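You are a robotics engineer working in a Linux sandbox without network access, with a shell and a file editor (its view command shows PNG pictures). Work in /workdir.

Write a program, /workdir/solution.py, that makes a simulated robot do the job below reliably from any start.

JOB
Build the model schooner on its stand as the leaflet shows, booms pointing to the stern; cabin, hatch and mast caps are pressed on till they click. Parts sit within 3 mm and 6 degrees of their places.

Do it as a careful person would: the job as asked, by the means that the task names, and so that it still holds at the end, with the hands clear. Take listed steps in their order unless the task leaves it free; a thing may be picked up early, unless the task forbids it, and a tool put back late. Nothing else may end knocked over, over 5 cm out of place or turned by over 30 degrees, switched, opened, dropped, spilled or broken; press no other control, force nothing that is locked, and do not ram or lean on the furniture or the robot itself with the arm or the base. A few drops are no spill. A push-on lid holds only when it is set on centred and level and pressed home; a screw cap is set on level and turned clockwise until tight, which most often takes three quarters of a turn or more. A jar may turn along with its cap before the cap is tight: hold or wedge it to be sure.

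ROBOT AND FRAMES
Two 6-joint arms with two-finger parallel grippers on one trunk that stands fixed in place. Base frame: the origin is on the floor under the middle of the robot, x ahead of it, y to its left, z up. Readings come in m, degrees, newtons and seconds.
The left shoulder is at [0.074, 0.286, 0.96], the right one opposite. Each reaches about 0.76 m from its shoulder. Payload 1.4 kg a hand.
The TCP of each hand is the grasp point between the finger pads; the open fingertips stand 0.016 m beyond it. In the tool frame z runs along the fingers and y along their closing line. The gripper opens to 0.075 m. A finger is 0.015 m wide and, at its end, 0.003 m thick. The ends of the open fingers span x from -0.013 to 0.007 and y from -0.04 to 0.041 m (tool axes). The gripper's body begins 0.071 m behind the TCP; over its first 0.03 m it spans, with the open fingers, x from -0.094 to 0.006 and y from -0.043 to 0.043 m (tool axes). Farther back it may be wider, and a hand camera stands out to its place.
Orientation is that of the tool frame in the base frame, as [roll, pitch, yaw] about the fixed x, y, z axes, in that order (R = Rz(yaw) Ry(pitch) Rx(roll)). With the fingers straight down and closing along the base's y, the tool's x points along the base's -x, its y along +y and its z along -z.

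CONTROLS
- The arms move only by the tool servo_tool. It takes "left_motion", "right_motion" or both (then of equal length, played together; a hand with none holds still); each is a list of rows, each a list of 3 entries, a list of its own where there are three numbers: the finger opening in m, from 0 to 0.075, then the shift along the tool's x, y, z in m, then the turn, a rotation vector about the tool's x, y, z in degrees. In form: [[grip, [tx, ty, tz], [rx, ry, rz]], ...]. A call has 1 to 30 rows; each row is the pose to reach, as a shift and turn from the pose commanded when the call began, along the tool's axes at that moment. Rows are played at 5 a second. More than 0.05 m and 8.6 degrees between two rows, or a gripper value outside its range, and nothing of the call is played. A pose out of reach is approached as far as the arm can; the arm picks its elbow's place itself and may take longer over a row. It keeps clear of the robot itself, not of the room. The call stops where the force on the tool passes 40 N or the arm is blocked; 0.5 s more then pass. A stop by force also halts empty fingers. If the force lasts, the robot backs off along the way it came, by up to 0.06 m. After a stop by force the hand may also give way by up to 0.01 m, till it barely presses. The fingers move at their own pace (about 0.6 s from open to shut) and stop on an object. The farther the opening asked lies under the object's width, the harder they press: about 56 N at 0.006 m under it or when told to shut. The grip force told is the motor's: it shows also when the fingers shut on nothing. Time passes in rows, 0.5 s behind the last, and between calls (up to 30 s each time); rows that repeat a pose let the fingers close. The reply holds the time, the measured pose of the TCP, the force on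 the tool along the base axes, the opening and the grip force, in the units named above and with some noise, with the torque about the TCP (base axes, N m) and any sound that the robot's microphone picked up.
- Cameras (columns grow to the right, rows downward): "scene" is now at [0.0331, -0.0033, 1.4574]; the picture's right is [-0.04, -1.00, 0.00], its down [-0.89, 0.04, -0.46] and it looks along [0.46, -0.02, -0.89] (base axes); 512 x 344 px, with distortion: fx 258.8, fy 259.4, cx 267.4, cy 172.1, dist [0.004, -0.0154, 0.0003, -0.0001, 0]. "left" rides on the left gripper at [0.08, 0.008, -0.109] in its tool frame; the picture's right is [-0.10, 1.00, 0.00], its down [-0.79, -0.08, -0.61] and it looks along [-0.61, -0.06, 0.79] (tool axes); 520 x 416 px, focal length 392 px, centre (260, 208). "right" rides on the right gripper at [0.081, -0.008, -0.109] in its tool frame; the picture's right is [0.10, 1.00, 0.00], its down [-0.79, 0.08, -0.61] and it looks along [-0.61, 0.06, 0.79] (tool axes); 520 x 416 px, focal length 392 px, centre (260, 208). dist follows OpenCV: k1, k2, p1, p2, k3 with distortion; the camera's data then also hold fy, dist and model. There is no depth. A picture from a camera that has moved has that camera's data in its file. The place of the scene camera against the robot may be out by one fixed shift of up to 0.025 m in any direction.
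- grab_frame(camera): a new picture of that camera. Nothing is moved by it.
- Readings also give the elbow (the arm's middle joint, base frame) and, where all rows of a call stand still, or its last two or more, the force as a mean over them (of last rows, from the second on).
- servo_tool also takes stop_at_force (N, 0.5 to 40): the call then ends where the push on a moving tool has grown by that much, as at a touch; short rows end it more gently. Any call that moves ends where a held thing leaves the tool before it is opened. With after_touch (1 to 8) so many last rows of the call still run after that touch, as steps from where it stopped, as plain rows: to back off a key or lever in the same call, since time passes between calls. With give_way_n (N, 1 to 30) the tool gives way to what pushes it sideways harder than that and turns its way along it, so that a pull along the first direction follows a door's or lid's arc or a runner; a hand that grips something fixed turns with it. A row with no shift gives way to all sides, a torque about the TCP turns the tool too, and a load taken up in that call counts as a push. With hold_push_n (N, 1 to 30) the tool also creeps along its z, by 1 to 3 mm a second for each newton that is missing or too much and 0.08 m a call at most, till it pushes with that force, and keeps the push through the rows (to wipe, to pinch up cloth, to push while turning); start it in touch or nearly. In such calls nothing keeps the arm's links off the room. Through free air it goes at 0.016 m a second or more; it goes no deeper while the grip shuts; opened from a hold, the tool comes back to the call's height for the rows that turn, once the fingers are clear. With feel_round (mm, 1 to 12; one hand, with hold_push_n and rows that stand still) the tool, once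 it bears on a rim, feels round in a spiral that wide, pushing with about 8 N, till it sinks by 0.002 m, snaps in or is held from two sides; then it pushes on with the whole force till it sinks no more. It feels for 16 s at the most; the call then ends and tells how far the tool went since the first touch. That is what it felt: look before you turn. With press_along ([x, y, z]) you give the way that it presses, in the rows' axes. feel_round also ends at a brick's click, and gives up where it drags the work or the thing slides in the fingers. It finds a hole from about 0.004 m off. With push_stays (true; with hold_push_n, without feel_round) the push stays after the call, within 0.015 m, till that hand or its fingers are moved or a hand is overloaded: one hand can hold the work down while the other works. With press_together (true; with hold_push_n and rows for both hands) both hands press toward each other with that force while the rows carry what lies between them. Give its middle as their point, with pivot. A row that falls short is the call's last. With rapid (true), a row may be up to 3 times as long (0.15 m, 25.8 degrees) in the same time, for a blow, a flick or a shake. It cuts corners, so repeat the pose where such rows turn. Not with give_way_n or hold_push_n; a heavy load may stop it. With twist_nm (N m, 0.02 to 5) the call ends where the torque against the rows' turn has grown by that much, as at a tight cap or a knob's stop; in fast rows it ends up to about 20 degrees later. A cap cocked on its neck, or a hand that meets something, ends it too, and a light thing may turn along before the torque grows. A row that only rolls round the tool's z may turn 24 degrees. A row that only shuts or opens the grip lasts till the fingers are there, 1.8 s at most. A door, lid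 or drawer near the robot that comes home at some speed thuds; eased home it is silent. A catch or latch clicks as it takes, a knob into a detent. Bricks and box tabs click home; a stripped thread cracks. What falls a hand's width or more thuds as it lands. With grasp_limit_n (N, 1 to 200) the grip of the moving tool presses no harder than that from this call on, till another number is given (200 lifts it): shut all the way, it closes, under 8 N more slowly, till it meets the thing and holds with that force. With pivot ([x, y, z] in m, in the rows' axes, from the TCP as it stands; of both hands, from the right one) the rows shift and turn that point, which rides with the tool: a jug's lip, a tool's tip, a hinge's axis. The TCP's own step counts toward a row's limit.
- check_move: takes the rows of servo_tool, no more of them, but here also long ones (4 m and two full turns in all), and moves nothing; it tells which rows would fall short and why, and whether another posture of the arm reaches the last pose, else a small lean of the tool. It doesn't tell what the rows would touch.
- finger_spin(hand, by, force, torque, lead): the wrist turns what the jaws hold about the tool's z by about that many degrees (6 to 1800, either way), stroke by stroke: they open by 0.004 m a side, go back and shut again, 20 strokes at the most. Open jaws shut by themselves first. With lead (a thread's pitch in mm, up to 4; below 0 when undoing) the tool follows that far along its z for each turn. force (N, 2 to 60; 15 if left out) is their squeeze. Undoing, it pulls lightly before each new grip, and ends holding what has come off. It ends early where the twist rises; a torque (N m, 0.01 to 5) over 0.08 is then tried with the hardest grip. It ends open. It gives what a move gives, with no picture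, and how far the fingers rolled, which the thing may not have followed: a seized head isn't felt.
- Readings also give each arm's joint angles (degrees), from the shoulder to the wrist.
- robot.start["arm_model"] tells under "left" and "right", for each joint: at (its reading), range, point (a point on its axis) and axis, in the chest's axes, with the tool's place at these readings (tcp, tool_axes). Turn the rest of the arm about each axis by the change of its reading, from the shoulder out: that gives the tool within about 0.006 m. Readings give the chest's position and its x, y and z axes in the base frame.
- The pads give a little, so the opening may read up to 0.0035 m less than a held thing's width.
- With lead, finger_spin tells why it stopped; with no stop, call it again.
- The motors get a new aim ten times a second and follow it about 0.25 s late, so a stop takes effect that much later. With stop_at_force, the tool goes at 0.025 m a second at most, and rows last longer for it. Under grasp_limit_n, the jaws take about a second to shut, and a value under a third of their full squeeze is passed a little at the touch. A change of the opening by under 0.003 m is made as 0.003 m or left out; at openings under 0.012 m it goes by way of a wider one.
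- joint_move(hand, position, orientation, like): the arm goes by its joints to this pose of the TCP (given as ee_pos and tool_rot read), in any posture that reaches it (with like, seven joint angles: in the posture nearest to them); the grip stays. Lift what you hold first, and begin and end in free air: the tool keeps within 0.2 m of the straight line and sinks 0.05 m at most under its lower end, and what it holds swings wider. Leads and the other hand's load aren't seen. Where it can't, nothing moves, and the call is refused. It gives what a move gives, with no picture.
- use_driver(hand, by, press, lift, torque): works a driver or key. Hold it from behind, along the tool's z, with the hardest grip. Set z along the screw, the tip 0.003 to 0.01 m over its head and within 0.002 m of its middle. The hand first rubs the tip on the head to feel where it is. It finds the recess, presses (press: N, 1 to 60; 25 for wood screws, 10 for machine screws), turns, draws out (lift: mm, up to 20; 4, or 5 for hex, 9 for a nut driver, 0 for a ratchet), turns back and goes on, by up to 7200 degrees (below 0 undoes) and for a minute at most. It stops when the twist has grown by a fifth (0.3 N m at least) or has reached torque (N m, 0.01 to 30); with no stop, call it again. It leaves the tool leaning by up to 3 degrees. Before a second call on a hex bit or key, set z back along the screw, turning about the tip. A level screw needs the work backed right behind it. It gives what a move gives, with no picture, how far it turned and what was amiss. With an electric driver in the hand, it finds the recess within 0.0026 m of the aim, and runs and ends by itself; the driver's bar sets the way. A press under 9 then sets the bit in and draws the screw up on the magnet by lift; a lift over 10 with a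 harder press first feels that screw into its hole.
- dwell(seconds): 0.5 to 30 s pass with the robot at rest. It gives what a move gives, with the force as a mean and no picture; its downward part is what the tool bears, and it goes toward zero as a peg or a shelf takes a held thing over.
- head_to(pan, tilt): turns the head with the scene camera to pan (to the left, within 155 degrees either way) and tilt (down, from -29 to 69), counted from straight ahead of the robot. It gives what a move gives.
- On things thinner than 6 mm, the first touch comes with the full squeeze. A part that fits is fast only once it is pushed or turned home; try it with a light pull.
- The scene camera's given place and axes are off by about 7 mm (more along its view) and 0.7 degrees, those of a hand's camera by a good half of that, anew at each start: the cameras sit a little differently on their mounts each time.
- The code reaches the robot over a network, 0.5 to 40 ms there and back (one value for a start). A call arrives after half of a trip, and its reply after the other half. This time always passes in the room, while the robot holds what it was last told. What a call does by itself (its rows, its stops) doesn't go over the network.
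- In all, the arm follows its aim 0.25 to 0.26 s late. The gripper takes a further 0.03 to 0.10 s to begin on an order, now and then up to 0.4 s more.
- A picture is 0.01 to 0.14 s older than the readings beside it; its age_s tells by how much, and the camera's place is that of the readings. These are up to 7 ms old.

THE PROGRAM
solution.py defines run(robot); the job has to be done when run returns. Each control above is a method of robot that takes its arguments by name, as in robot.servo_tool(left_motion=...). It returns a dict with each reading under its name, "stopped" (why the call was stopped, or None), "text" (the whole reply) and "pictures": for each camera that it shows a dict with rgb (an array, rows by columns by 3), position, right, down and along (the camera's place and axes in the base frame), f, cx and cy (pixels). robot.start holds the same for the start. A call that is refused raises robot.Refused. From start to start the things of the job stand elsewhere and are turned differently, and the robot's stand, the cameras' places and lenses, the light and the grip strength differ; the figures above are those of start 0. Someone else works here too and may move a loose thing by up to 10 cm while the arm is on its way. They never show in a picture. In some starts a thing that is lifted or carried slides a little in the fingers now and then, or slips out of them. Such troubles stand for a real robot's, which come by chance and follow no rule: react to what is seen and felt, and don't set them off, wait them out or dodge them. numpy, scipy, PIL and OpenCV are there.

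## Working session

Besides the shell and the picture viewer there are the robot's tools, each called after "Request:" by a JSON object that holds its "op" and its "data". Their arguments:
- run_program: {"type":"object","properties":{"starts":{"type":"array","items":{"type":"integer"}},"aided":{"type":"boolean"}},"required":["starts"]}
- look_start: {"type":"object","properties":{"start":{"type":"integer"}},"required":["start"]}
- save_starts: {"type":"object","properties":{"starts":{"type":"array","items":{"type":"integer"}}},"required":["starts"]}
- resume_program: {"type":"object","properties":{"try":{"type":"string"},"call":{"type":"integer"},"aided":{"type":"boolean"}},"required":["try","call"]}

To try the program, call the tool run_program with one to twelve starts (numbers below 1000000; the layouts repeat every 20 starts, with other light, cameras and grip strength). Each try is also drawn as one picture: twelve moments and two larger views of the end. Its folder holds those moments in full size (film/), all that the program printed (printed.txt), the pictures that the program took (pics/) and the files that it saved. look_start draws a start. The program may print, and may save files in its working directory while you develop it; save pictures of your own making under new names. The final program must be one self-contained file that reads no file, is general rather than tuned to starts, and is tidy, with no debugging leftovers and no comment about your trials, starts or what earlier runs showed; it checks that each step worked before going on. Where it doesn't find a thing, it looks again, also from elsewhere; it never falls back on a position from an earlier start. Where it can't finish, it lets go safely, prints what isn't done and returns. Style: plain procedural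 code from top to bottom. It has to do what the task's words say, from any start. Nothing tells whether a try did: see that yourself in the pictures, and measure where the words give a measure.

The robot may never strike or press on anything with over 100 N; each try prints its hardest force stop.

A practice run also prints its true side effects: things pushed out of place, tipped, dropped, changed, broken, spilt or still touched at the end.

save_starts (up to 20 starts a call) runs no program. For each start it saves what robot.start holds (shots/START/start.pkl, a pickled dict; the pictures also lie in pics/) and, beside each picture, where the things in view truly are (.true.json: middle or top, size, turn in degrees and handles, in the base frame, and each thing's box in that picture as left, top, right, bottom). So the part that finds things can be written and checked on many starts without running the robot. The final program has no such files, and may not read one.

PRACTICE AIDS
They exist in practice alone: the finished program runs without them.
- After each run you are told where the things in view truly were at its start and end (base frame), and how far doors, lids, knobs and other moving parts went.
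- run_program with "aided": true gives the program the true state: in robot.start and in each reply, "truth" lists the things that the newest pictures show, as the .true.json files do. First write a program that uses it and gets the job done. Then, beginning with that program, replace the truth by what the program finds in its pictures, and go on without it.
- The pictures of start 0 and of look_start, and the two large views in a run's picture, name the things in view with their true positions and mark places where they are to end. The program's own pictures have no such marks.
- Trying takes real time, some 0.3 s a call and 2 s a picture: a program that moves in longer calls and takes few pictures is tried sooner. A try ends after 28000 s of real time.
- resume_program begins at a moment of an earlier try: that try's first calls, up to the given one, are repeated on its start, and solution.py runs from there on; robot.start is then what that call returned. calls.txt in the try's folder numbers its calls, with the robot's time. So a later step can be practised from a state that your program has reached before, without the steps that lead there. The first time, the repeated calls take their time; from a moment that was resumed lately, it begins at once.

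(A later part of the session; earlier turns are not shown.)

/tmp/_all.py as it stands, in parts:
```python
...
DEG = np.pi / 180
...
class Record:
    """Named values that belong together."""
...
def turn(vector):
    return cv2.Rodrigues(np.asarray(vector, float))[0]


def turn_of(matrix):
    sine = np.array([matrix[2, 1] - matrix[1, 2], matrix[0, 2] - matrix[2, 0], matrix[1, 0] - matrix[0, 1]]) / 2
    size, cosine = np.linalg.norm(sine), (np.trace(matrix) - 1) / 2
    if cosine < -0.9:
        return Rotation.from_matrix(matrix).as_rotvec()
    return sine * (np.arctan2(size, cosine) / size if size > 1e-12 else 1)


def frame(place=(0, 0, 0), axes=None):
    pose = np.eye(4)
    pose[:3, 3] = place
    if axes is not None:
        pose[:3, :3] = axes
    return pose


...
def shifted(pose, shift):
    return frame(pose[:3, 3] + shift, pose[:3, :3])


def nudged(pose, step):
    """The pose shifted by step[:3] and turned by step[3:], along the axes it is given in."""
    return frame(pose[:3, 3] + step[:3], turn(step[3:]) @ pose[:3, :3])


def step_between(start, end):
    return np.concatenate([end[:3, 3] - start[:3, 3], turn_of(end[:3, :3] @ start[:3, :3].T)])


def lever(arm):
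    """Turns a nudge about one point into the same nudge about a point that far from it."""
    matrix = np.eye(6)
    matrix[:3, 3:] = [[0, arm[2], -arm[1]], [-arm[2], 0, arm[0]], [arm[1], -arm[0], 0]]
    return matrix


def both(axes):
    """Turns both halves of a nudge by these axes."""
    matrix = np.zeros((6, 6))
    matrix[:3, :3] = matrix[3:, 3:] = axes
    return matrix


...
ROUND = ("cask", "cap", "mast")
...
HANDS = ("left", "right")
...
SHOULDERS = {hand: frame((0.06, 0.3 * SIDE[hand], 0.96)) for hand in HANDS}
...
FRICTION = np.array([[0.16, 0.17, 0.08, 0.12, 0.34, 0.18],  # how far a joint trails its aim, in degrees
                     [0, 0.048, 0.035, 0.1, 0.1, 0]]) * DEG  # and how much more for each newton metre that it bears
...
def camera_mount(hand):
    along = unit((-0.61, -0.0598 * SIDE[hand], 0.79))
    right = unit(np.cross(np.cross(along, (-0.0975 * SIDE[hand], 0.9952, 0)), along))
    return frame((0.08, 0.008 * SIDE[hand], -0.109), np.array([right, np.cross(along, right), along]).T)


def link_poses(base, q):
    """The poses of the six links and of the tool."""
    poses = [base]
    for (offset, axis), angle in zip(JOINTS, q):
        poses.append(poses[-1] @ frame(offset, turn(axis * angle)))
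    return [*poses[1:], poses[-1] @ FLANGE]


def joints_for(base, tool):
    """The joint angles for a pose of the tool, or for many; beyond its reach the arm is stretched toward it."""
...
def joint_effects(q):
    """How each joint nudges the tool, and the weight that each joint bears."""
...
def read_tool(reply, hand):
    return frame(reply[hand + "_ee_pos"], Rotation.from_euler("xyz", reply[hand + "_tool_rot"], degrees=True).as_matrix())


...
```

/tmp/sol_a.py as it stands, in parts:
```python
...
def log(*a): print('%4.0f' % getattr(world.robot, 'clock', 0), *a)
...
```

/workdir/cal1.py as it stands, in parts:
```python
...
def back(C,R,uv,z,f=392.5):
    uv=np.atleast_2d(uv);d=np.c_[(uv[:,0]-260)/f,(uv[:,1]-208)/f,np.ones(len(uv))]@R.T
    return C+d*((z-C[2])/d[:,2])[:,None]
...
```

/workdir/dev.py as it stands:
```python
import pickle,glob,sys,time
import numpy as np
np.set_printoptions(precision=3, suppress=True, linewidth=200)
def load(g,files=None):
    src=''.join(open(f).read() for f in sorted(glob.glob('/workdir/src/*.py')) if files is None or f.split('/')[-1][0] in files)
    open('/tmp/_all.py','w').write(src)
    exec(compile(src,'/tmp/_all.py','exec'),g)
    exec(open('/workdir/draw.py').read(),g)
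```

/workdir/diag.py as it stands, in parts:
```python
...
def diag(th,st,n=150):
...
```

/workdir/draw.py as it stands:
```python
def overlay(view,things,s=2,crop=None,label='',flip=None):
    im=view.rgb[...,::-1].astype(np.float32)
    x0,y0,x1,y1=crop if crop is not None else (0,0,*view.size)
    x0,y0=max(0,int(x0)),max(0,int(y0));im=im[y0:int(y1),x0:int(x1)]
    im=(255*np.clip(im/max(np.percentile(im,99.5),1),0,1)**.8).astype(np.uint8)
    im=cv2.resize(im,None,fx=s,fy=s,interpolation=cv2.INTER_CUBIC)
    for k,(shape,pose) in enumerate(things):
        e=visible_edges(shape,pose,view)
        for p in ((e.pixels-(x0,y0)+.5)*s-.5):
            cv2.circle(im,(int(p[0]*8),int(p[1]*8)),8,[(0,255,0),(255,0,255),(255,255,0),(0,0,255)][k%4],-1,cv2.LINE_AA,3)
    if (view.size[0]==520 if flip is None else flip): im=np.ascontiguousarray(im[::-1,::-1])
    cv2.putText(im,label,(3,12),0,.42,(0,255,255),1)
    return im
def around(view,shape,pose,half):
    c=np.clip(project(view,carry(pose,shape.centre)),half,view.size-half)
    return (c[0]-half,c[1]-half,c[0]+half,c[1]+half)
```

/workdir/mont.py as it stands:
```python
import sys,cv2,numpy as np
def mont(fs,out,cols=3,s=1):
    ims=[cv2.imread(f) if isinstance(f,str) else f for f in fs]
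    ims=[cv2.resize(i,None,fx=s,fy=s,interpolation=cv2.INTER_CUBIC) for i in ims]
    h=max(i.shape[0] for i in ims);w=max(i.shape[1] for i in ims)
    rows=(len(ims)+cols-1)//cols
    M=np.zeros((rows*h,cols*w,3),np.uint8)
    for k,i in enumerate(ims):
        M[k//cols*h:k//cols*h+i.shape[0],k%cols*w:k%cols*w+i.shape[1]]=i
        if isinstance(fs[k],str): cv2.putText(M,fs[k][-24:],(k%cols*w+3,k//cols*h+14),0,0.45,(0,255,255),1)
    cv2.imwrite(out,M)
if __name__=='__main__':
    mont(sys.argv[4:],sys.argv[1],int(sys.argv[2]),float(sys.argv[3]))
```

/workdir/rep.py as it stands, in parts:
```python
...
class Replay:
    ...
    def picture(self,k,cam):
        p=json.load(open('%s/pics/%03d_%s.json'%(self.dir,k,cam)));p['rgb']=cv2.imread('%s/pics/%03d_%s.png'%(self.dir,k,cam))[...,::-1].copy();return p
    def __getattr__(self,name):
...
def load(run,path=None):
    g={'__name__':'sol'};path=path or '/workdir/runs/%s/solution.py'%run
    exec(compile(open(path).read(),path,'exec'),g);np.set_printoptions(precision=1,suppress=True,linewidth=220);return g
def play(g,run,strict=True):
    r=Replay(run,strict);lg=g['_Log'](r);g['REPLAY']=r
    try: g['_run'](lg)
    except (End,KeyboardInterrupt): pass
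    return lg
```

```bash
cd /workdir; python - <<'E'
s=open('rep.py').read()
s=s.replace("""        p=json.load(open('%s/pics/%03d_%s.json'%(self.dir,k,cam)));p['rgb']=cv2.imread('%s/pics/%03d_%s.png'%(self.dir,k,cam))[...,::-1].copy();return p""",
"""        f=sorted((f for f in glob.glob(self.dir+'/pics/*.png') if '/000_' not in f),key=lambda f:int(f.split('/')[-1].split('_')[0]))[sum(e['call']=='grab_frame' for e in self.L[:k])];assert cam in f
        p=json.load(open(f[:-3]+'json'));p['rgb']=cv2.imread(f)[...,::-1].copy();return p""")
open('rep.py','w').write(s)
E
export OMP_NUM_THREADS=1 OPENBLAS_NUM_THREADS=1; time python t42.py 014_start114 470 530 2>&1 | cut -c1-230
```

```text
Trouble: the stand isn't where it was
      rd left servo dq [-0.15 -0.71 -2.12  2.83  0.23 -0.04] slack [-1. -1. -1.  1.  1. -1.] move [ 0.1 -0.6 14.9] bl [-0.19 -0.03 -0.06 -0.03 -0.01 -0.02] dr [-0.1  -0.02  0.07  0.14 -0.06  0.01]
      rd left grab_ dq [-0.02  0.02 -0.16  0.08  0.01  0.  ] slack [-1.  -0.9 -1.   1.   1.  -1. ] move [ 0.3 -0.3  0.6] bl [-0.19 -0.03 -0.06 -0.03 -0.01 -0.02] dr [-0.1  -0.02  0.06  0.14 -0.06  0.01]
    look left rel [-11.7 110.9  14.4] -> [-12.7 109.9  12.2] keel in cam [-0.2 -0.7  0.4] stand in cam [ 1.   1.3 -0. ] stand [ 0. -0.  0.]
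 471   #67 lifted keel 0.43/0.74/66 s5 n3 err [ 5 -4  1]
      rd left servo dq [ -8.36 -32.36  35.01  -4.7    1.15  -8.02] slack [-1. -1.  1. -1.  1. -1.] move [-106.7  -16.6  109.9] bl [-0.19 -0.07 -0.07 -0.03 -0.01 -0.03] dr [-0.02  0.01  0.02  0.04  0.    0.01]
      rd left grab_ dq [-0.01  0.03 -0.16  0.12  0.01  0.01] slack [-1.  -0.8 -0.1 -0.2  1.  -0.9] move [-0.  -0.1  0.2] bl [-0.19 -0.07 -0.07 -0.03 -0.01 -0.03] dr [-0.02  0.01  0.02  0.04  0.    0.01]
 474   slipped stand 0.84 0.95 [-0.3  1.7  0.  -0.  -0.   0.2]
    look left rel [ -0.2   2.8 122.4] -> [  2.    2.6 121.9] keel in cam [-0.1 -0.   0.2] stand in cam [-0.1 -0.8 -1.7] stand [-0.3  1.8  0.2]
 474   #68 over keel 0.42/0.76/66 s2 stand 0.66/0.95/74 s3 n11 bad bowspr err [ 5 -4  0]
      rd left servo dq [ 0.01 -0.03  0.16 -0.12 -0.01 -0.01] slack [-0.9 -1.   1.  -1.   1.  -1. ] move [-0.  -0.  -0.3] bl [-0.19 -0.07 -0.07 -0.03 -0.01 -0.03] dr [-0.06  0.03  0.02  0.05  0.02  0.  ]
    look right rel [  2.1   2.6 121.6] -> [  0.6   2.1 122. ] keel in cam [ 1.1 -1.4 -0.4] stand in cam [ 1.  -2.1 -1.6] stand [ 0.1 -1.3 -0.3]
 480   #69 right keel 0.48/0.70/121 s0 stand 0.56/0.83/239 s14 n7 err [ 5 -4  1]
 480   seen [ 0.6  2.1 14.2  0.6  2.3 14.3]
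      rd left servo dq [-0.28 -0.38  3.03 -2.66  0.4  -0.16] slack [-1. -1.  1. -1.  1. -1.] move [ -3.3   1.4 -10.4] bl [-0.19 -0.07 -0.07 -0.03 -0.01 -0.03] dr [-0.06  0.03  0.    0.04  0.02 -0.  ]
 483   run in 1.4 4.2
      rd left servo dq [-0.   -0.74  0.16 -0.32 -0.07 -0.04] slack [-1.  -1.   1.  -1.   0.5 -1. ] move [ 1.1 -1.1  4.8] bl [-0.19 -0.07 -0.07 -0.03 -0.01 -0.03] dr [-0.06  0.03  0.    0.04  0.02 -0.  ]
 485   run in 0.7 8.7
    look right rel [  0.4   0.3 116.5] -> [  0.6   0.8 117.5] keel in cam [-0.8  0.6  0.3] stand in cam [ 0.2 -0.1 -0. ] stand [ 0.  -0.1 -0.1]
      rd left grab_ dq [-0.04  0.1  -0.22  0.14  0.08 -0.07] slack [-1.  -0.4 -0.5 -0.1  1.  -1. ] move [-0.1 -0.1  0.1] bl [-0.19 -0.07 -0.07 -0.03 -0.01 -0.03] dr [-0.05 -0.04 -0.07  0.01  0.07  0.02]
 485   slipped stand 0.84 0.92 [-0.1  1.1  0.1 -0.1 -0.   0. ]
    look left rel [  0.6   0.7 117.6] -> [  1.9   0.4 117.4] keel in cam [-0. -0.  0.] stand in cam [ 0.3 -0.5 -0.9] stand [-0.1  1.1  0.2]
 485   #70 right keel 0.54/0.78/119 s5 stand 0.61/0.88/241 s2 n7 err [ 5 -4  0]
 485   #71 left keel 0.38/0.71/66 s2 stand 0.65/0.92/75 s3 n11 bad bowspr err [ 5 -4  0]
 485   seen [1.9 0.4 9.6 1.9 0.7 9.6]
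      rd left servo dq [ 0.26  0.17  0.2  -0.13 -0.27 -0.14] slack [ 0.7  0.8  0.9 -0.9 -0.8 -1. ] move [-0.9 -0.9 -1.1] bl [-0.19 -0.07 -0.08 -0.03 -0.01 -0.03] dr [-0.07 -0.05 -0.06  0.06  0.07 -0.02]
 488   run in 2.8 8.5
      rd left servo dq [ 0.45  0.16  0.61 -0.31  0.15 -0.02] slack [ 1.   1.   1.  -1.   0.2 -1. ] move [ 0.5  4.  -3.7] bl [-0.19 -0.07 -0.08 -0.03 -0.01 -0.03] dr [-0.07 -0.04 -0.06  0.06  0.07 -0.02]
 490   run in 1.4 5.0
    look right rel [ -1.3   0.1 112.5] -> [ -2.8  -0.4 112.1] keel in cam [ 0.6 -0.3  0.1] stand in cam [-0.5 -0.7 -0.6] stand [ 0.  -1.1 -0.2]
      rd left grab_ dq [-0.02  0.08 -0.17  0.03  0.03 -0.06] slack [ 0.9  1.  -0.1 -0.8  0.4 -1. ] move [ 0.2 -0.1 -0.1] bl [-0.18 -0.05 -0.07 -0.02 -0.01 -0.03] dr [-0.07 -0.01 -0.03  0.06  0.07 -0.02]
    look left rel [ -2.7  -0.2 112. ] -> [ -4.3   1.3 111.3] keel in cam [ 0.  -0.   0.1] stand in cam [-1.3  1.8  1.1] stand [-0.1  0.1  0.1]
 490   #72 right keel 0.47/0.70/121 s3 stand 0.62/0.89/241 s9 n7 err [ 5 -4  0]
 490   #73 left keel 0.38/0.72/66 s1 stand 0.64/0.91/75 s3 n11 bad bowspr hatch err [ 5 -4  0]
 490   seen [-4.3  1.3  3.5 -4.3  0.4  3.9]
      rd left servo dq [-0.37  0.22 -0.85  0.45 -0.1   0.2 ] slack [-1.   1.  -1.   1.  -0.3  0.4] move [ 0.6 -2.7  1.8] bl [-0.08 -0.03 -0.07 -0.02 -0.02 -0.02] dr [ 0.08  0.04 -0.03  0.03  0.13 -0.09]
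 493   run in 2.3 5.6
      rd left servo dq [-0.29  0.19 -0.04  0.12 -0.09  0.27] slack [-1.   1.  -1.   1.  -0.9  1. ] move [-1.7 -1.6 -1.3] bl [-0.08 -0.03 -0.07 -0.02 -0.02 -0.02] dr [ 0.08  0.04 -0.03  0.03  0.12 -0.08]
 496   run in 0.3 4.4
    look right rel [  0.   -0.3 111.9] -> [  0.1  -0.  112.4] keel in cam [-0.6  0.3  0.2] stand in cam [-0.  -0.  -0.1] stand [ 0.  -0.1 -0.1]
      rd left grab_ dq [-0.02 -0.05  0.02 -0.04  0.04 -0.05] slack [-1.   0.7 -0.9  0.8 -0.7  0.6] move [ 0.  -0.1  0.2] bl [-0.09 -0.03 -0.06 -0.02 -0.02 -0.02] dr [ 0.09  0.01 -0.07  0.02  0.14 -0.07]
 496   slipped stand 0.85 0.92 [ 0.   1.   0.1 -0.1 -0.   0.1]
    look left rel [  0.3   0.  112.6] -> [  1.9  -0.9 112.6] keel in cam [-0.  0. -0.] stand in cam [ 0.9 -0.9 -1.2] stand [0.  1.  0.1]
 496   #74 right keel 0.53/0.77/120 s3 stand 0.64/0.91/240 s1 n7 err [ 5 -5  0]
 496   #75 left keel 0.41/0.75/66 s1 stand 0.67/0.92/73 s2 n11 bad bowspr err [ 5 -5  0]
 496   seen [ 1.9 -0.9  4.8  1.9 -0.2  5.2]
      rd left servo dq [ 0.49  0.16  1.32 -1.77 -0.66 -0.27] slack [ 1.  1.  1. -1. -1. -1.] move [ 1.   0.1 -6.4] bl [-0.07 -0.03 -0.05 -0.   -0.01  0.01] dr [ 0.02  0.   -0.06  0.08  0.09 -0.03]
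 499   peck 0 0 [ 2.1  0.2 -1.4  2.1  0.2 -1.9]
      rd left servo dq [ 0.05 -0.22  0.5  -0.47  0.02  0.09] slack [ 1.  -0.5  1.  -1.  -0.9 -0.4] move [ 0.   0.5 -0.8] bl [-0.07 -0.03 -0.05 -0.   -0.01  0.01] dr [ 0.02  0.   -0.05  0.08  0.08 -0.03]
 501   peck 0 2.5 [ 1.6  0.3 -2.2  1.6  0.4 -2.8]
 501   slipped keel 0.64 0.81 [-1.1  0.2  0.  -0.3  1.  -0. ]
    look right rel [  1.6   0.3 105.6] -> [  1.6   0.3 106.1] keel in cam [-1.  -0.4 -0.5] stand in cam [-0.5 -0.6 -0.5] stand [ 0.  -0.9 -0.1]
      rd left grab_ dq [-0.09 -0.06  0.03 -0.03  0.12 -0.12] slack [ 0.4 -0.8  1.  -1.  -0.1 -1. ] move [-0.1 -0.1  0.2] bl [-0.07 -0.03 -0.05 -0.   -0.01  0.01] dr [ 0.02  0.   -0.06  0.06  0.09 -0.03]
 501   slipped stand 0.94 1.01 [ 0.   1.   0.1 -0.1 -0.  -0.1]
    look left rel [  1.7   0.3 106.3] -> [  3.   -1.3 106.6] keel in cam [-0.2 -1.1 -0.8] stand in cam [ 1.2 -2.3 -1.8] stand [0.  1.  0.1]
 501   #76 right keel 0.56/0.81/121 s0 stand 0.65/0.92/228 s6 n7 err [ 4 -5  1]
 501   #77 left keel 0.40/0.75/65 s1 stand 0.76/1.01/74 s2 n11 bad bowspr err [ 4 -5  1]
 501   seen [ 3.  -1.3 -1.2  3.  -0.8 -0.8]
      rd left servo dq [ 0.01 -0.72 -1.85  2.69 -0.04  0.16] slack [ 0.5 -1.  -1.   1.  -0.4  0. ] move [-0.9  0.8 12.4] bl [-0.08 -0.02 -0.05 -0.01 -0.02  0.  ] dr [-0.13 -0.07 -0.06  0.12 -0.07 -0.01]
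      rd left servo dq [ 0.65  0.21  0.66 -1.01 -0.41  0.1 ] slack [ 1.   0.4  1.  -1.  -1.   0.7] move [ 3.1  2.3 -3.6] bl [-0.08 -0.02 -0.05 -0.01 -0.02  0.  ] dr [-0.12 -0.07 -0.06  0.11 -0.06 -0.01]
 505   run in 1.0 7.7
      rd left servo dq [ 0.03  0.11  0.01 -0.14 -0.24 -0.17] slack [ 1.   1.   1.  -1.  -1.  -0.4] move [-0.1 -0.6 -0.8] bl [-0.08 -0.02 -0.05 -0.01 -0.02  0.  ] dr [-0.12 -0.06 -0.06  0.11 -0.06 -0.01]
 508   run in 1.1 7.0
      rd left servo dq [ 0.06 -0.27  0.62 -0.21  0.02  0.28] slack [ 1.  -0.8  1.  -1.  -0.9  1. ] move [-1.   1.6 -1. ] bl [-0.08 -0.02 -0.05 -0.01 -0.02  0.  ] dr [-0.12 -0.06 -0.06  0.11 -0.06 -0.01]
 510   run in 0.8 5.9
      rd left servo dq [-0.24  0.26 -0.76  0.55  0.23 -0.31] slack [-0.6  0.9 -1.   1.   0.7 -1. ] move [ 0.3 -0.7  1.2] bl [-0.08 -0.02 -0.05 -0.01 -0.02  0.  ] dr [-0.11 -0.06 -0.06  0.1  -0.06 -0.01]
 512   run in 0.2 7.2
      rd left servo dq [-0.02  0.15  1.92 -2.37 -0.41 -0.01] slack [-0.8  1.   1.  -1.  -1.  -1. ] move [-0.3 -1.  -8.8] bl [-0.08 -0.02 -0.05 -0.01 -0.02  0.  ] dr [-0.1  -0.05 -0.05  0.09 -0.05 -0.01]
 515   peck 1 0 [ 1.  -0.2 -1.6  1.  -0.3 -2.1]
      rd left servo dq [-0.03 -0.08  0.26 -0.13  0.23 -0.02] slack [-1.   0.5  1.  -1.   0.5 -1. ] move [-0.3  0.8 -0.6] bl [-0.08 -0.02 -0.05 -0.01 -0.02  0.  ] dr [-0.1  -0.05 -0.05  0.09 -0.05 -0.01]
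 517   peck 1 2.5 [ 0.2 -0.4 -2.3  0.2 -0.5 -2.6]
 517   slipped keel 0.73 0.81 [-0.6  0.1  0.1  0.   0.4  0.1]
    look right rel [  0.2  -0.4 105.5] -> [ -0.3  -0.3 105.8] keel in cam [-0.6 -0.1 -0.1] stand in cam [-0.4 -0.5 -0.5] stand [ 0.  -0.9 -0.1]
      rd left grab_ dq [ 0.03  0.09 -0.15  0.03 -0.01  0.  ] slack [-0.8  1.   0.  -0.8  0.5 -1. ] move [ 0.3 -0.1 -0.1] bl [-0.08 -0.02 -0.05 -0.01 -0.02  0.  ] dr [-0.09 -0.06 -0.06  0.06 -0.04 -0.01]
    look left rel [ -0.2   0.  105.7] -> [ -0.5  -0.3 105.6] keel in cam [-0.2 -0.5  0. ] stand in cam [ 0.1 -0.2  0.2] stand [-0.1  0.1  0.1]
 517   #78 right keel 0.57/0.81/120 s0 stand 0.67/0.94/228 s5 n7 err [ 5 -4  1]
 517   #79 left keel 0.42/0.77/65 s2 stand 0.72/0.97/74 s1 n11 bad bowspr err [ 5 -4  1]
 517   seen [-0.5 -0.3 -2.2 -0.5 -0.3 -1.9]
      rd left servo dq [-0.06 -0.92 -1.85  2.75 -0.09  0.05] slack [-1.  -1.  -1.   1.  -0.1 -0.7] move [-1.1  0.2 13.8] bl [-0.08 -0.02 -0.06 -0.02 -0.02  0.  ] dr [-0.09 -0.09 -0.06  0.11 -0.02 -0.04]
      rd left servo dq [ 0.05  0.57  0.73 -1.25 -0.17 -0.13] slack [-0.7  1.   1.  -1.  -1.  -1. ] move [ 0.8 -0.9 -6.4] bl [-0.08 -0.02 -0.06 -0.02 -0.02  0.  ] dr [-0.08 -0.09 -0.06  0.1  -0.02 -0.04]
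 522   run in 0.3 5.3
      rd left servo dq [ 0.2   0.48  0.86 -1.24 -0.2  -0.26] slack [ 0.6  1.   1.  -1.  -1.  -1. ] move [-0.   0.1 -7.2] bl [-0.08 -0.02 -0.06 -0.02 -0.02  0.  ] dr [-0.08 -0.08 -0.05  0.1  -0.02 -0.03]
 524   peck 2 0 [ 0.2 -0.7 -2.   0.2 -1.1 -2. ]
      rd left servo dq [ 0.12  0.38  1.44 -1.66 -0.13  0.34] slack [ 1.  1.  1. -1. -1.  1.] move [-0.5  1.  -8.9] bl [-0.08 -0.02 -0.06 -0.02 -0.02  0.  ] dr [-0.07 -0.08 -0.05  0.09 -0.02 -0.03]
 526   peck 2 2.5 [ -0.8  -1.1 -10.9  -0.8  -1.2 -10.9]
    look right rel [-0.8 -1.1 96.9] -> [-0.7 -1.  96.8] keel in cam [ 0.1 -0.2  0.1] stand in cam [ 0.2 -0.   0.1] stand [ 0.  0. -0.]
      rd left grab_ dq [-0.04  0.01 -0.11  0.04  0.05 -0.07] slack [ 0.7  1.   0.2 -0.7 -0.7  0.5] move [ 0.1 -0.1  0.2] bl [-0.08 -0.02 -0.06 -0.02 -0.02  0.01] dr [-0.09 -0.06 -0.06  0.07  0.01  0.  ]
    look left rel [-0.5 -0.9 97. ] -> [-0.3 -1.3 96.9] keel in cam [ 0.  0. -0.] stand in cam [ 0.5  0.  -0.3] stand [-0.  0.  0.]
 526   #80 right keel 0.53/0.78/120 s1 stand 0.66/0.92/217 s0 n6 err [ 5 -4  1]
 526   #81 left keel 0.36/0.69/65 s1 stand 0.63/0.90/75 s1 n11 bad bowspr hatch err [ 5 -4  1]
 526   seen [ -0.3  -1.3 -10.9  -0.3  -1.5 -10.7]
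      rd left servo dq [ 0.09  1.61  3.78 -5.56 -0.25  0.14] slack [ 1.  1.  1. -1. -1.  1.] move [ -0.2   0.3 -27. ] bl [-0.08 -0.02 -0.06 -0.02 -0.02  0.  ] dr [-0.09 -0.03 -0.05  0.08 -0.02 -0.04]
 529   down 0 [-0.6 -1.  42.9 -0.6 -1.1 42.8]
DIFF 221 2 10 [-0. -0.  0.]
real	2m9.410s
user	1m54.446s
sys	0m12.230s
```

```bash
cd /workdir; cat > t43.py <<'E'
"""dump measurements of a run by replay -> v/meas_RUN.pkl"""
import rep,sys,pickle,numpy as np
run=sys.argv[1]
g=rep.load(run);W=g['world'];D=np.pi/180
g['log']=lambda *a: None
out=[];epoch={}
def bump(name,k=0):
    f=g[name]
    def w(*a,**kw):
        epoch[id(a[k])]=epoch.get(id(a[k]),0)+1
        try: return f(*a,**kw)
        finally: epoch[id(a[k])]+=1
    g[name]=w
for n in ('grasp','let_go','drag','enter'): bump(n)
st=g['study']
def study(view,*s):
    r=st(view,*s);arm=view.camera.parent;back=g['inverse'](view.pose);B=g['both'](back[:3,:3]);ms=[]
    for t,f in view.fits.items():
        if f.good and t.parent not in W.arms.values():
            I,p=g['evidence'](f,f.pose,g['FIT_NOISE'])
            ms.append(dict(name=t.name,key=(int(t.slots[0]),epoch.get(id(t),0)),pose=back@f.pose,I=B@I@B.T,pull=B@p,world=g['pose_of'](t),count=f.count,support=f.support))
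    load=g['load_of'](arm)
    out.append(dict(hand=arm.name,k=g['REPLAY'].k,t=W.robot.clock,reading=arm.reading.copy(),slack=arm.slack.copy(),ms=ms,load=load and load.name,errors=arm.errors.copy(),base=arm.parent.local.copy(),mount=arm.camera.local.copy(),truth=W.robot.truth))
    return r
g['study']=study
try: rep.play(g,run,False)
except Exception as e: print('ended',repr(e))
pickle.dump(out,open('v/meas_%s.pkl'%run,'wb'));print(run,len(out),[np.round(a.errors/D,2) for a in W.arms.values()])
E
export OMP_NUM_THREADS=1 OPENBLAS_NUM_THREADS=1; (for r in 014_start112 014_start113; do python t43.py $r; done > v/o1.txt 2>&1 &) ; for r in 014_start114 014_start115; do python t43.py $r; done 2>&1 | tail -30; sleep 20; tail -30 v/o1.txt
```

```text
Trouble: the stand isn't where it was
ended TypeError("can't multiply sequence by non-int of type 'numpy.bool'")
014_start114 79 [array([[-0.7,  0.4,  0.2,  1.7,  2.7, -0.4],
       [ 0. ,  0. ,  0. ,  0.7,  0.8, -0.1],
       [-0.1, -0. , -0.1, -0. , -0. ,  0. ],
       [-0. , -0. , -0. ,  0. , -0. , -0. ]]), array([[-0.5,  0.3,  0.1, -0. ,  0.7,  0.9],
       [ 0. ,  0. ,  0.1,  0.5,  1.2,  0.3],
       [-0.1, -0. , -0. , -0. , -0. , -0. ],
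       [ 0.1,  0. ,  0.1, -0.2, -0.3, -0.1]])]
Trouble: the right arm didn't get where it was sent
Trouble: there is no way to move the helm
Trouble: there is no way to move the helm
014_start115 76 [array([[-0.2, -0.1,  0.5, -0.1, -0.7, -6.5],
       [ 0. ,  0. , -0. ,  0.7,  1.3,  1.4],
       [-0.2, -0. , -0. , -0.1, -0. , -0.1],
       [-0. ,  0. , -0. , -0. , -0. ,  0. ]]), array([[-0.7,  0.3,  0.1, -0.1, -0.1, -0.2],
       [ 0. ,  0. ,  0.1,  0.5,  1. ,  0.2],
       [-0.1, -0. ,  0. ,  0. ,  0. , -0.1],
       [-0. ,  0. , -0. , -0. , -0. ,  0. ]])]
ended TypeError("can't multiply sequence by non-int of type 'numpy.bool'")
014_start112 65 [array([[-0.1, -0.2,  0.4, -2.5,  0.7,  2.4],
       [ 0. ,  0.1, -0. ,  0.4,  1.8,  0.6],
       [-0.1, -0. , -0. , -0. ,  0. ,  0. ],
       [-0.1, -0. ,  0. , -0.1,  0. , -0. ]]), array([[ 0. ,  0.1,  0.1,  0.8,  0.3,  2.4],
       [ 0. ,  0.1, -0. ,  0.6,  0.5,  0. ],
       [-0.1, -0. ,  0. ,  0. , -0.1, -0.1],
       [-0. , -0.1,  0.1, -0. , -0.1, -0. ]])]
Trouble: there is no way to move the red plank
Trouble: there is no way to move the red plank
ended TypeError("can't multiply sequence by non-int of type 'numpy.bool'")
014_start113 73 [array([[ 1.1,  0.9, -0.3,  3.1,  0.7,  3.4],
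       [ 0. ,  0. ,  0.1,  0.5,  1.3,  1.2],
       [-0.1, -0. , -0.1, -0.1,  0. , -0. ],
       [-0.1,  0.1, -0. , -0.1, -0.1, -0. ]]), array([[ 1.6,  0.4, -0.5,  0.9,  0.4,  4.1],
       [ 0. ,  0. ,  0.1,  0.3,  0.8,  2.4],
       [-0.1, -0.1,  0. ,  0. ,  0. ,  0. ],
       [-0.2, -0. ,  0. , -0. ,  0.1,  0.1]])]
```

```bash
cd /workdir; cat > t44.py <<'E'
import dev;dev.load(globals());from dev import *
import scipy.sparse as sp, scipy.sparse.linalg as spl
def history(run):
    """per call index: aims along the way, for each hand"""
    L=pickle.load(open('runs/'+run+'/log.pkl','rb'));H={h:{} for h in HANDS}
    for h in HANDS:
        q=joints_for(SHOULDERS[h],read_tool(L[0]['reply'],h));aim=q.copy();path=[]
        for k,e in enumerate(L[1:],1):
            r=e['reply'];rows=e.get('kw',{}).get(h+'_motion')
            if rows:
                c=e['command'][h];aims=[joints_for(SHOULDERS[h],c@frame(t,turn(np.array(v)*DEG))) for _,t,v in rows];path+=aims;aim=aims[-1]
            if h+'_ee_pos' in r: q=joints_for(SHOULDERS[h],read_tool(r,h))
            H[h][k]=Record(aim=aim,q=q,path=list(path[-80:]))
    return H
def path_slack(path,w,fr):
    q=path[0].copy();s=np.zeros(6)
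    for a in path:
        n=np.clip(q,a-fr,a+fr);s=np.clip(s+(n-q)/w,-1,1);q=n
    return s
DATA={}
for run in sys.argv[1:] if __name__=='__main__' else []:
    M=[m for m in pickle.load(open('v/meas_%s.pkl'%run,'rb')) if m['ms']];H=history(run)
    for m in M:
        h=H[m['hand']][m['k']];m['lag']=h.aim-m['reading'];m['g']=joint_effects(m['reading'])[1]
        m['ps']=path_slack(h.path,.1*DEG,FRICTION[0]+FRICTION[1]*abs(m['g']))
    DATA[run]=M
def solve(M,terms,sig,noise,verbose=False,w=None):
    n=len(sig)*6;A={h:np.arange(n+12)+i*(n+12) for i,h in enumerate(HANDS)};N=2*(n+12);keys={}
    for m in M:
        for x in m['ms']: keys.setdefault(x['key'],x['world'])
    K={k:N+6*i+np.arange(6) for i,k in enumerate(keys)};N+=6*len(keys);Z0=N;N+=6*len(M)
    prior=np.zeros(N)
    for h in HANDS: prior[A[h]]=1/np.concatenate([np.ravel(sig)*DEG,[.014]*3,[.15*DEG]*3,[.003]*3,[.4*DEG]*3])**2
    for k in K: prior[K[k]]=1/np.array([.05,.05,.02,.1,.1,.3])**2
    prior[Z0:]=np.tile(1/(np.array(noise)*DEG)**2,len(M));x=np.zeros(N);fixed=w is not None;w=w or {}
    for it in range(4 if fixed else 7):
        Hs=np.diag(prior);b=-prior*x;cost=x@(prior*x)
        for i,m in enumerate(M):
            a=A[m['hand']];T=np.array(terms(m));z=Z0+6*i+np.arange(6)
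            q=m['reading']+(x[a[:n]].reshape(-1,6)*T).sum(0)+x[z];base=nudged(shifted(SHOULDERS[m['hand']],(-.013,0,.004)),x[a[n:n+6]])
            tool=link_poses(base,q)[6];C=tool@nudged(camera_mount(m['hand']),x[a[n+6:]]);J=joint_effects(q)[0]
            JC=np.hstack([lever(C[:3,3]-tool[:3,3])@np.hstack([np.tile(J,len(T))*T.ravel()]),lever(C[:3,3]-base[:3,3]),both(tool[:3,:3]),lever(C[:3,3]-tool[:3,3])@J]);B=both(C[:3,:3])
            for j,o in enumerate(m['ms']):
                P=nudged(keys[o['key']],x[K[o['key']]]);S=C@o['pose']
                if o['name'] in ROUND: 
                    e=turn_of(P[:3,:3].T@S[:3,:3]);P=P@frame(axes=turn(Z*e[2]))
                r=step_between(S,P);I=B@o['I']@B.T;p=B@o['pull'];I0=I+np.diag([1e3]*3+[1]*3)
                r=r-np.linalg.solve(I0,p);c=r@I@r
                if not fixed: w[i,j]=1/(1+c/12) if it>1 else 1
                Jr=np.hstack([-lever(S[:3,3]-C[:3,3])@JC,np.eye(6)]);ix=np.concatenate([a,z,K[o['key']]])
                Hs[np.ix_(ix,ix)]+=w[i,j]*Jr.T@I@Jr;b[ix]-=w[i,j]*Jr.T@I@r;cost+=w[i,j]*c
        dx=np.linalg.solve(Hs,b);x+=dx;cost-=b@dx
    ld=np.linalg.slogdet(Hs)[1]-np.log(prior).sum()
    return Record(nll=(cost+ld)/2,cost=cost,w=w,x={h:x[A[h]] for h in HANDS},n=n,z=x[Z0:].reshape(-1,6),sd={h:np.sqrt(np.diag(np.linalg.inv(Hs)))[A[h]] for h in HANDS} if verbose else None)
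OFF=[1.5,1.5,1.5,4,2.5,2.5];FLEX=[.01,.05,.1,.8,1.5,2];BL=[.12,.05,.05,.1,.1,.12];NO=[.05,.05,.05,.08,.08,.08]
one=np.ones(6)
if __name__=='__main__':
    Wt={run:solve(M,lambda m:[one,m['g'],m['ps']],[OFF,FLEX,BL],NO).w for run,M in DATA.items()}
    pickle.dump((DATA,Wt),open('v/t44.pkl','wb'))
    print('weights',np.percentile(np.concatenate([list(w.values()) for w in Wt.values()]),[1,5,25,50,75]))
    def test(name,terms,sig,noise=NO,show=None):
        R=[solve(M,terms,sig,noise,w=Wt[run]) for run,M in DATA.items()]
        print(name,np.round([r.nll for r in R]),round(sum(r.nll for r in R)),'z rms',np.sqrt((np.vstack([r.z for r in R])**2).mean(0))/DEG,flush=True)
        for k in show or []: print(np.array([r.x[h][6*k:6*k+6] for r in R for h in HANDS])/DEG)
    test('none',lambda m:[one,m['g']],[OFF,FLEX])
    test('net',lambda m:[one,m['g'],m['slack']],[OFF,FLEX,BL])
    test('path',lambda m:[one,m['g'],m['ps']],[OFF,FLEX,BL],show=[2])
    test('lag',lambda m:[one,m['g'],m['lag']/(.25*DEG)],[OFF,FLEX,BL],show=[2])
    test('signlag',lambda m:[one,m['g'],np.tanh(m['lag']/(.1*DEG))],[OFF,FLEX,BL])
    test('path+signg',lambda m:[one,m['g'],m['ps'],np.tanh(m['g']/.05)],[OFF,FLEX,BL,[.01,.1,.1,.2,.2,.2]],show=[3])
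E
export OMP_NUM_THREADS=1 OPENBLAS_NUM_THREADS=1; time python t44.py 014_start112 014_start113 014_start114 014_start115
```

```text
weights [0.006 0.046 0.426 0.717 0.863]
none [2217. 2612. 2552. 2358.] 9738 z rms [0.085 0.047 0.033 0.068 0.089 0.078]
net [2124. 2513. 2472. 2206.] 9315 z rms [0.057 0.041 0.029 0.062 0.074 0.067]
path [2108. 2452. 2419. 2170.] 9149 z rms [0.042 0.038 0.028 0.061 0.068 0.063]
[[-0.16  -0.017 -0.018  0.006 -0.002 -0.025]
 [-0.119 -0.084 -0.006 -0.009 -0.074 -0.025]
 [-0.155 -0.066 -0.032 -0.025 -0.021 -0.   ]
 [-0.152 -0.069 -0.022 -0.001 -0.024  0.001]
 [-0.127 -0.061 -0.05   0.017 -0.019 -0.055]
 [-0.134 -0.088 -0.025  0.019 -0.051 -0.046]
 [-0.164 -0.038  0.011 -0.051 -0.088 -0.047]
 [-0.159 -0.054 -0.008 -0.02  -0.032 -0.061]]
lag [2143. 2494. 2473. 2235.] 9344 z rms [0.059 0.037 0.029 0.063 0.076 0.068]
[[-0.177 -0.005 -0.009 -0.013 -0.02  -0.019]
 [-0.096 -0.029 -0.009  0.01  -0.063 -0.009]
 [-0.187 -0.023 -0.016 -0.045 -0.051  0.013]
 [-0.13  -0.026 -0.005  0.015  0.007 -0.02 ]
 [-0.11  -0.02  -0.018 -0.04  -0.029 -0.015]
 [-0.102 -0.029 -0.009  0.003 -0.025 -0.035]
 [-0.138 -0.013 -0.016 -0.029 -0.073 -0.028]
 [-0.133 -0.027 -0.01  -0.019 -0.02  -0.053]]
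signlag [2121. 2495. 2475. 2216.] 9307 z rms [0.055 0.038 0.029 0.063 0.076 0.068]
path+signg [2111. 2453. 2412. 2167.] 9144 z rms [0.042 0.038 0.027 0.057 0.065 0.064]
[[ 0.     0.004 -0.001 -0.055  0.108  0.044]
 [ 0.     0.002  0.002  0.019  0.071  0.017]
 [ 0.     0.007 -0.001  0.055 -0.005 -0.067]
 [ 0.     0.     0.001  0.059  0.105  0.094]
 [ 0.     0.003 -0.002  0.155  0.123 -0.14 ]
 [ 0.     0.002  0.003  0.114  0.041 -0.011]
 [ 0.    -0.001  0.001  0.111  0.056 -0.002]
 [ 0.     0.002  0.002  0.085  0.07  -0.045]]
real	0m9.766s
user	0m9.354s
sys	0m0.066s
```

```bash
cd /workdir; cat > t45.py <<'E'
from t44 import *
import t44
DATA,Wt=pickle.load(open('v/t44.pkl','rb'))
def calls(run):
    L=pickle.load(open('runs/'+run+'/log.pkl','rb'));out={h:[] for h in HANDS}
    for h in HANDS:
        for k,e in enumerate(L):
            r=e['reply'];rows=e.get('kw',{}).get(h+'_motion') or []
            if h+'_ee_pos' in r: out[h].append((k,[joints_for(SHOULDERS[h],e['command'][h]@frame(t,turn(np.array(v)*DEG))) for _,t,v in rows],joints_for(SHOULDERS[h],read_tool(r,h))))
    return out
C={run:calls(run) for run in DATA}
def slacks(run,b,fs):
    out={}
    for h in HANDS:
        th=q=C[run][h][0][2].copy();tab={}
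        for k,aims,end in C[run][h]:
            fr=fs*(FRICTION[0]+FRICTION[1]*abs(joint_effects(end)[1]));path=[q]
            for a in aims: path.append(np.clip(path[-1],a-fr,a+fr))
            P=np.array(path);d=np.diff(P,axis=0)
            for j in range(6):
                mv=np.flatnonzero(abs(d[:,j])>1e-9)
                if len(mv):
                    opp=mv[np.sign(d[mv,j])!=np.sign(d[mv[-1],j])];P[(opp[-1]+2 if len(opp) else 1):,j]=end[j]
            for p in [*P[1:],end]: th=np.clip(th,p-b,p+b)
            q=end;tab[k]=(q-th)/b
        out[h]=tab
    return out
def setup(b,fs):
    for run,M in DATA.items():
        S=slacks(run,b*DEG,fs)
        for m in M: t=S[m['hand']];m['s']=t[max(k for k in t if k<=m['k'])]
def test(name,terms,sig,noise=NO,show=None):
    R=[solve(M,terms,sig,noise,w=Wt[run]) for run,M in DATA.items()]
    print(name,np.round([r.nll for r in R]),round(sum(r.nll for r in R)),'z rms',np.sqrt((np.vstack([r.z for r in R])**2).mean(0))/DEG,flush=True)
    for k in show or []: a=np.array([r.x[h][6*k:6*k+6] for r in R for h in HANDS])/DEG;print('   mean',a.mean(0),'sd',a.std(0))
    return R
if __name__=='__main__':
    for b,fs in ((.15,1),(.07,1),(.25,1),(.15,.5),(.15,1.5)):
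        setup(b,fs);test('b%s f%s'%(b,fs),lambda m:[one,m['g'],m['s']],[OFF,FLEX,BL],show=[2])
    setup(.15,1)
    for t0 in (.03,.1,.3,1):
        test('load %s'%t0,lambda m:[one,m['g'],np.clip(m['s']-m['g']/t0,-1,1)],[OFF,FLEX,[.15]*6],show=[2])
    test('both',lambda m:[one,m['g'],m['s'],m['s']*abs(m['g'])],[OFF,FLEX,BL,[.01,.02,.02,.1,.1,.1]],show=[1,2,3])
    test('quad',lambda m:[one,m['g'],m['s'],m['reading']],[OFF,FLEX,BL,[.3]*6],show=[3])
    test('sin',lambda m:[one,m['g'],m['s'],np.sin(m['reading']),np.cos(m['reading'])],[OFF,FLEX,BL,[.3]*6,[.3]*6],show=[3,4])
    for no in ([.03,.03,.03,.05,.05,.05],[.07,.07,.07,.12,.12,.12],[.05,.05,.05,.15,.15,.15],[.03,.03,.03,.12,.12,.12]):
        test('noise %s'%no,lambda m:[one,m['g'],m['s']],[OFF,FLEX,BL],no)
E
export OMP_NUM_THREADS=1 OPENBLAS_NUM_THREADS=1; time python t45.py
```

```text
b0.15 f1 [2101. 2467. 2426. 2170.] 9163 z rms [0.043 0.039 0.029 0.061 0.068 0.064]
   mean [-0.147 -0.056 -0.018 -0.005 -0.04  -0.034] sd [0.019 0.021 0.017 0.021 0.027 0.023]
b0.07 f1 [2098. 2460. 2433. 2172.] 9163 z rms [0.042 0.04  0.029 0.061 0.068 0.064]
   mean [-0.148 -0.054 -0.018 -0.006 -0.039 -0.033] sd [0.02  0.022 0.017 0.021 0.029 0.022]
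b0.25 f1 [2100. 2470. 2429. 2169.] 9168 z rms [0.044 0.039 0.028 0.061 0.068 0.064]
   mean [-0.148 -0.058 -0.017 -0.005 -0.04  -0.034] sd [0.021 0.022 0.017 0.021 0.027 0.024]
b0.15 f0.5 [2101. 2460. 2426. 2169.] 9156 z rms [0.042 0.039 0.029 0.061 0.068 0.063]
   mean [-0.148 -0.056 -0.018 -0.006 -0.04  -0.034] sd [0.019 0.021 0.017 0.021 0.027 0.023]
b0.15 f1.5 [2102. 2473. 2429. 2167.] 9171 z rms [0.043 0.039 0.029 0.061 0.068 0.064]
   mean [-0.146 -0.056 -0.019 -0.006 -0.041 -0.029] sd [0.019 0.022 0.019 0.02  0.027 0.023]
load 0.03 [2108. 2481. 2443. 2179.] 9211 z rms [0.044 0.046 0.03  0.059 0.069 0.065]
   mean [-0.147 -0.005 -0.002 -0.069 -0.067 -0.039] sd [0.018 0.005 0.003 0.069 0.023 0.027]
load 0.1 [2108. 2477. 2444. 2170.] 9200 z rms [0.044 0.046 0.03  0.058 0.068 0.065]
   mean [-0.148 -0.005 -0.002 -0.083 -0.069 -0.037] sd [0.019 0.005 0.003 0.066 0.035 0.026]
load 0.3 [2111. 2485. 2452. 2170.] 9218 z rms [0.043 0.046 0.031 0.062 0.069 0.065]
   mean [-0.148 -0.005 -0.001 -0.036 -0.055 -0.035] sd [0.019 0.005 0.003 0.042 0.032 0.025]
load 1 [2113. 2490. 2450. 2175.] 9228 z rms [0.043 0.046 0.031 0.063 0.069 0.065]
   mean [-0.148 -0.005 -0.002 -0.005 -0.046 -0.034] sd [0.019 0.005 0.004 0.029 0.03  0.025]
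both [2105. 2465. 2428. 2168.] 9167 z rms [0.042 0.039 0.028 0.058 0.067 0.063]
   mean [ 0.     0.036  0.021  0.488  0.882 -0.26 ] sd [0.    0.018 0.047 0.115 0.595 1.133]
   mean [-0.147 -0.025  0.004 -0.029 -0.043 -0.034] sd [0.019 0.048 0.01  0.031 0.023 0.022]
   mean [ 0.    -0.003 -0.004  0.078  0.024 -0.002] sd [0.    0.004 0.004 0.057 0.061 0.009]
quad [2105. 2464. 2432. 2179.] 9179 z rms [0.042 0.038 0.028 0.058 0.067 0.062]
   mean [ 0.033  0.044 -0.035  0.036 -0.113  0.031] sd [0.067 0.227 0.152 0.161 0.155 0.018]
sin [2106. 2466. 2434. 2184.] 9190 z rms [0.042 0.038 0.027 0.058 0.067 0.061]
   mean [ 0.047  0.058 -0.029  0.033 -0.15   0.043] sd [0.1   0.165 0.151 0.146 0.122 0.023]
   mean [-0.051  0.001  0.029 -0.007  0.074 -0.012] sd [0.115 0.196 0.207 0.164 0.101 0.065]
noise [0.03, 0.03, 0.03, 0.05, 0.05, 0.05] [2168. 2533. 2502. 2255.] 9458 z rms [0.031 0.026 0.023 0.049 0.054 0.042]
noise [0.07, 0.07, 0.07, 0.12, 0.12, 0.12] [2093. 2458. 2418. 2159.] 9128 z rms [0.05  0.052 0.033 0.078 0.084 0.087]
noise [0.05, 0.05, 0.05, 0.15, 0.15, 0.15] [2098. 2470. 2441. 2172.] 9182 z rms [0.033 0.038 0.023 0.094 0.102 0.106]
noise [0.03, 0.03, 0.03, 0.12, 0.12, 0.12] [2101. 2484. 2463. 2186.] 9234 z rms [0.019 0.023 0.014 0.09  0.102 0.095]
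real	0m19.920s
user	0m19.173s
sys	0m0.098s
```

```bash
cd /workdir; for s in 112 113; do grep -v '^$' runs/014_start$s/printed.txt | grep -B32 CRASH | grep -v '#\|CRASH' | cut -c1-120; done; python shv.py 3 2 014_start114 80:90 81:90 78:90 79:90
```

```text
 408   width 24.6 of 25.9 moved [ 0.4 -0.5  0.2]
 419   slipped stand 0.96 1.01 [-0.5 -0.7  0.2  0.   0.  -0. ]
 419   seen [-0.8 -1.4 19.6 -0.8 -1.  19.8]
 421   run in 0.8 5.0
 424   run in 1.6 6.3
 424   slipped stand 0.88 0.98 [ 0.2  0.8  0.3 -0.1  0.  -0. ]
 424   seen [-1.1  1.5  6.1 -1.1  1.1  6.2]
 426   run in 2.1 6.2
 429   run in 0.8 5.0
 429   slipped stand 0.88 0.97 [ 0.1  0.9  0.1 -0.1 -0.  -0. ]
 429   seen [ 1.1 -1.9  5.   1.1 -1.7  5. ]
 432   run in 1.5 5.4
 434   run in 1.2 5.6
 434   slipped keel 0.74 0.81 [-0.   0.   0.6 -0.2 -0.8 -0. ]
 434   seen [-0.2 -1.1  4.6 -0.2 -0.7  3.8]
 437   peck 0 0 [-0.2  0.6 -7.7 -0.2  0.1 -7.8]
 437   seen [-0.2 -0.1 -7.6 -0.2 -0.4 -7.2]
 440   down 0 [-0.3 -0.5 46.8 -0.3 -0.3 47.2]
 442   down 0 [-0.6 -0.5 20.6 -0.6 -0.5 20.6]
 445   down 0 [-1.  -0.2  0.  -1.  -0.5  0.3]
 511   seen [ 0.2  0.6 13.1  0.2  0.6 13.3]
 513   run in 1.7 3.7
 516   run in 0.3 8.4
 516   slipped keel 0.84 0.91 [ 0.9  0.2 -2.2 -0.1 -0.1  0. ]
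 516   slipped keel 0.68 0.75 [ 1.1  0.  -0.5 -0.  -0.2  0. ]
 516   seen [-2.9  1.7 10.1 -2.9  1.6  9.8]
 518   run in 0.6 5.3
 518   seen [-0.3 -1.1  4.7 -0.3 -1.1  4.9]
 521   run in 0.6 5.7
 524   run in 0.4 7.1
 524   seen [0.5 0.  7.2 0.5 0.  7.1]
 527   peck 0 0 [-0.1  1.1 -5.5 -0.1  1.2 -5.4]
 527   seen [ 0.   0.4 -6.1  0.   0.5 -6.1]
 530   down 0 [-1.3  0.6 50.2 -1.3  0.3 50.6]
 532   down 0 [-0.4 -0.4 25.3 -0.4 -0.3 25.5]
 535   down 0 [-1.   0.5  0.7 -1.   0.3  1.2]
 536   down 0 [-0.1 -0.2  0.5 -0.1 -0.2  0.8]
 538   down 1 [-0.7 -0.3 -0.3 -0.7 -0.3 -0.1]
 542   slipped stand 0.96 1.02 [-0.3  0.6  0.  -0.   0.1 -0. ]
```

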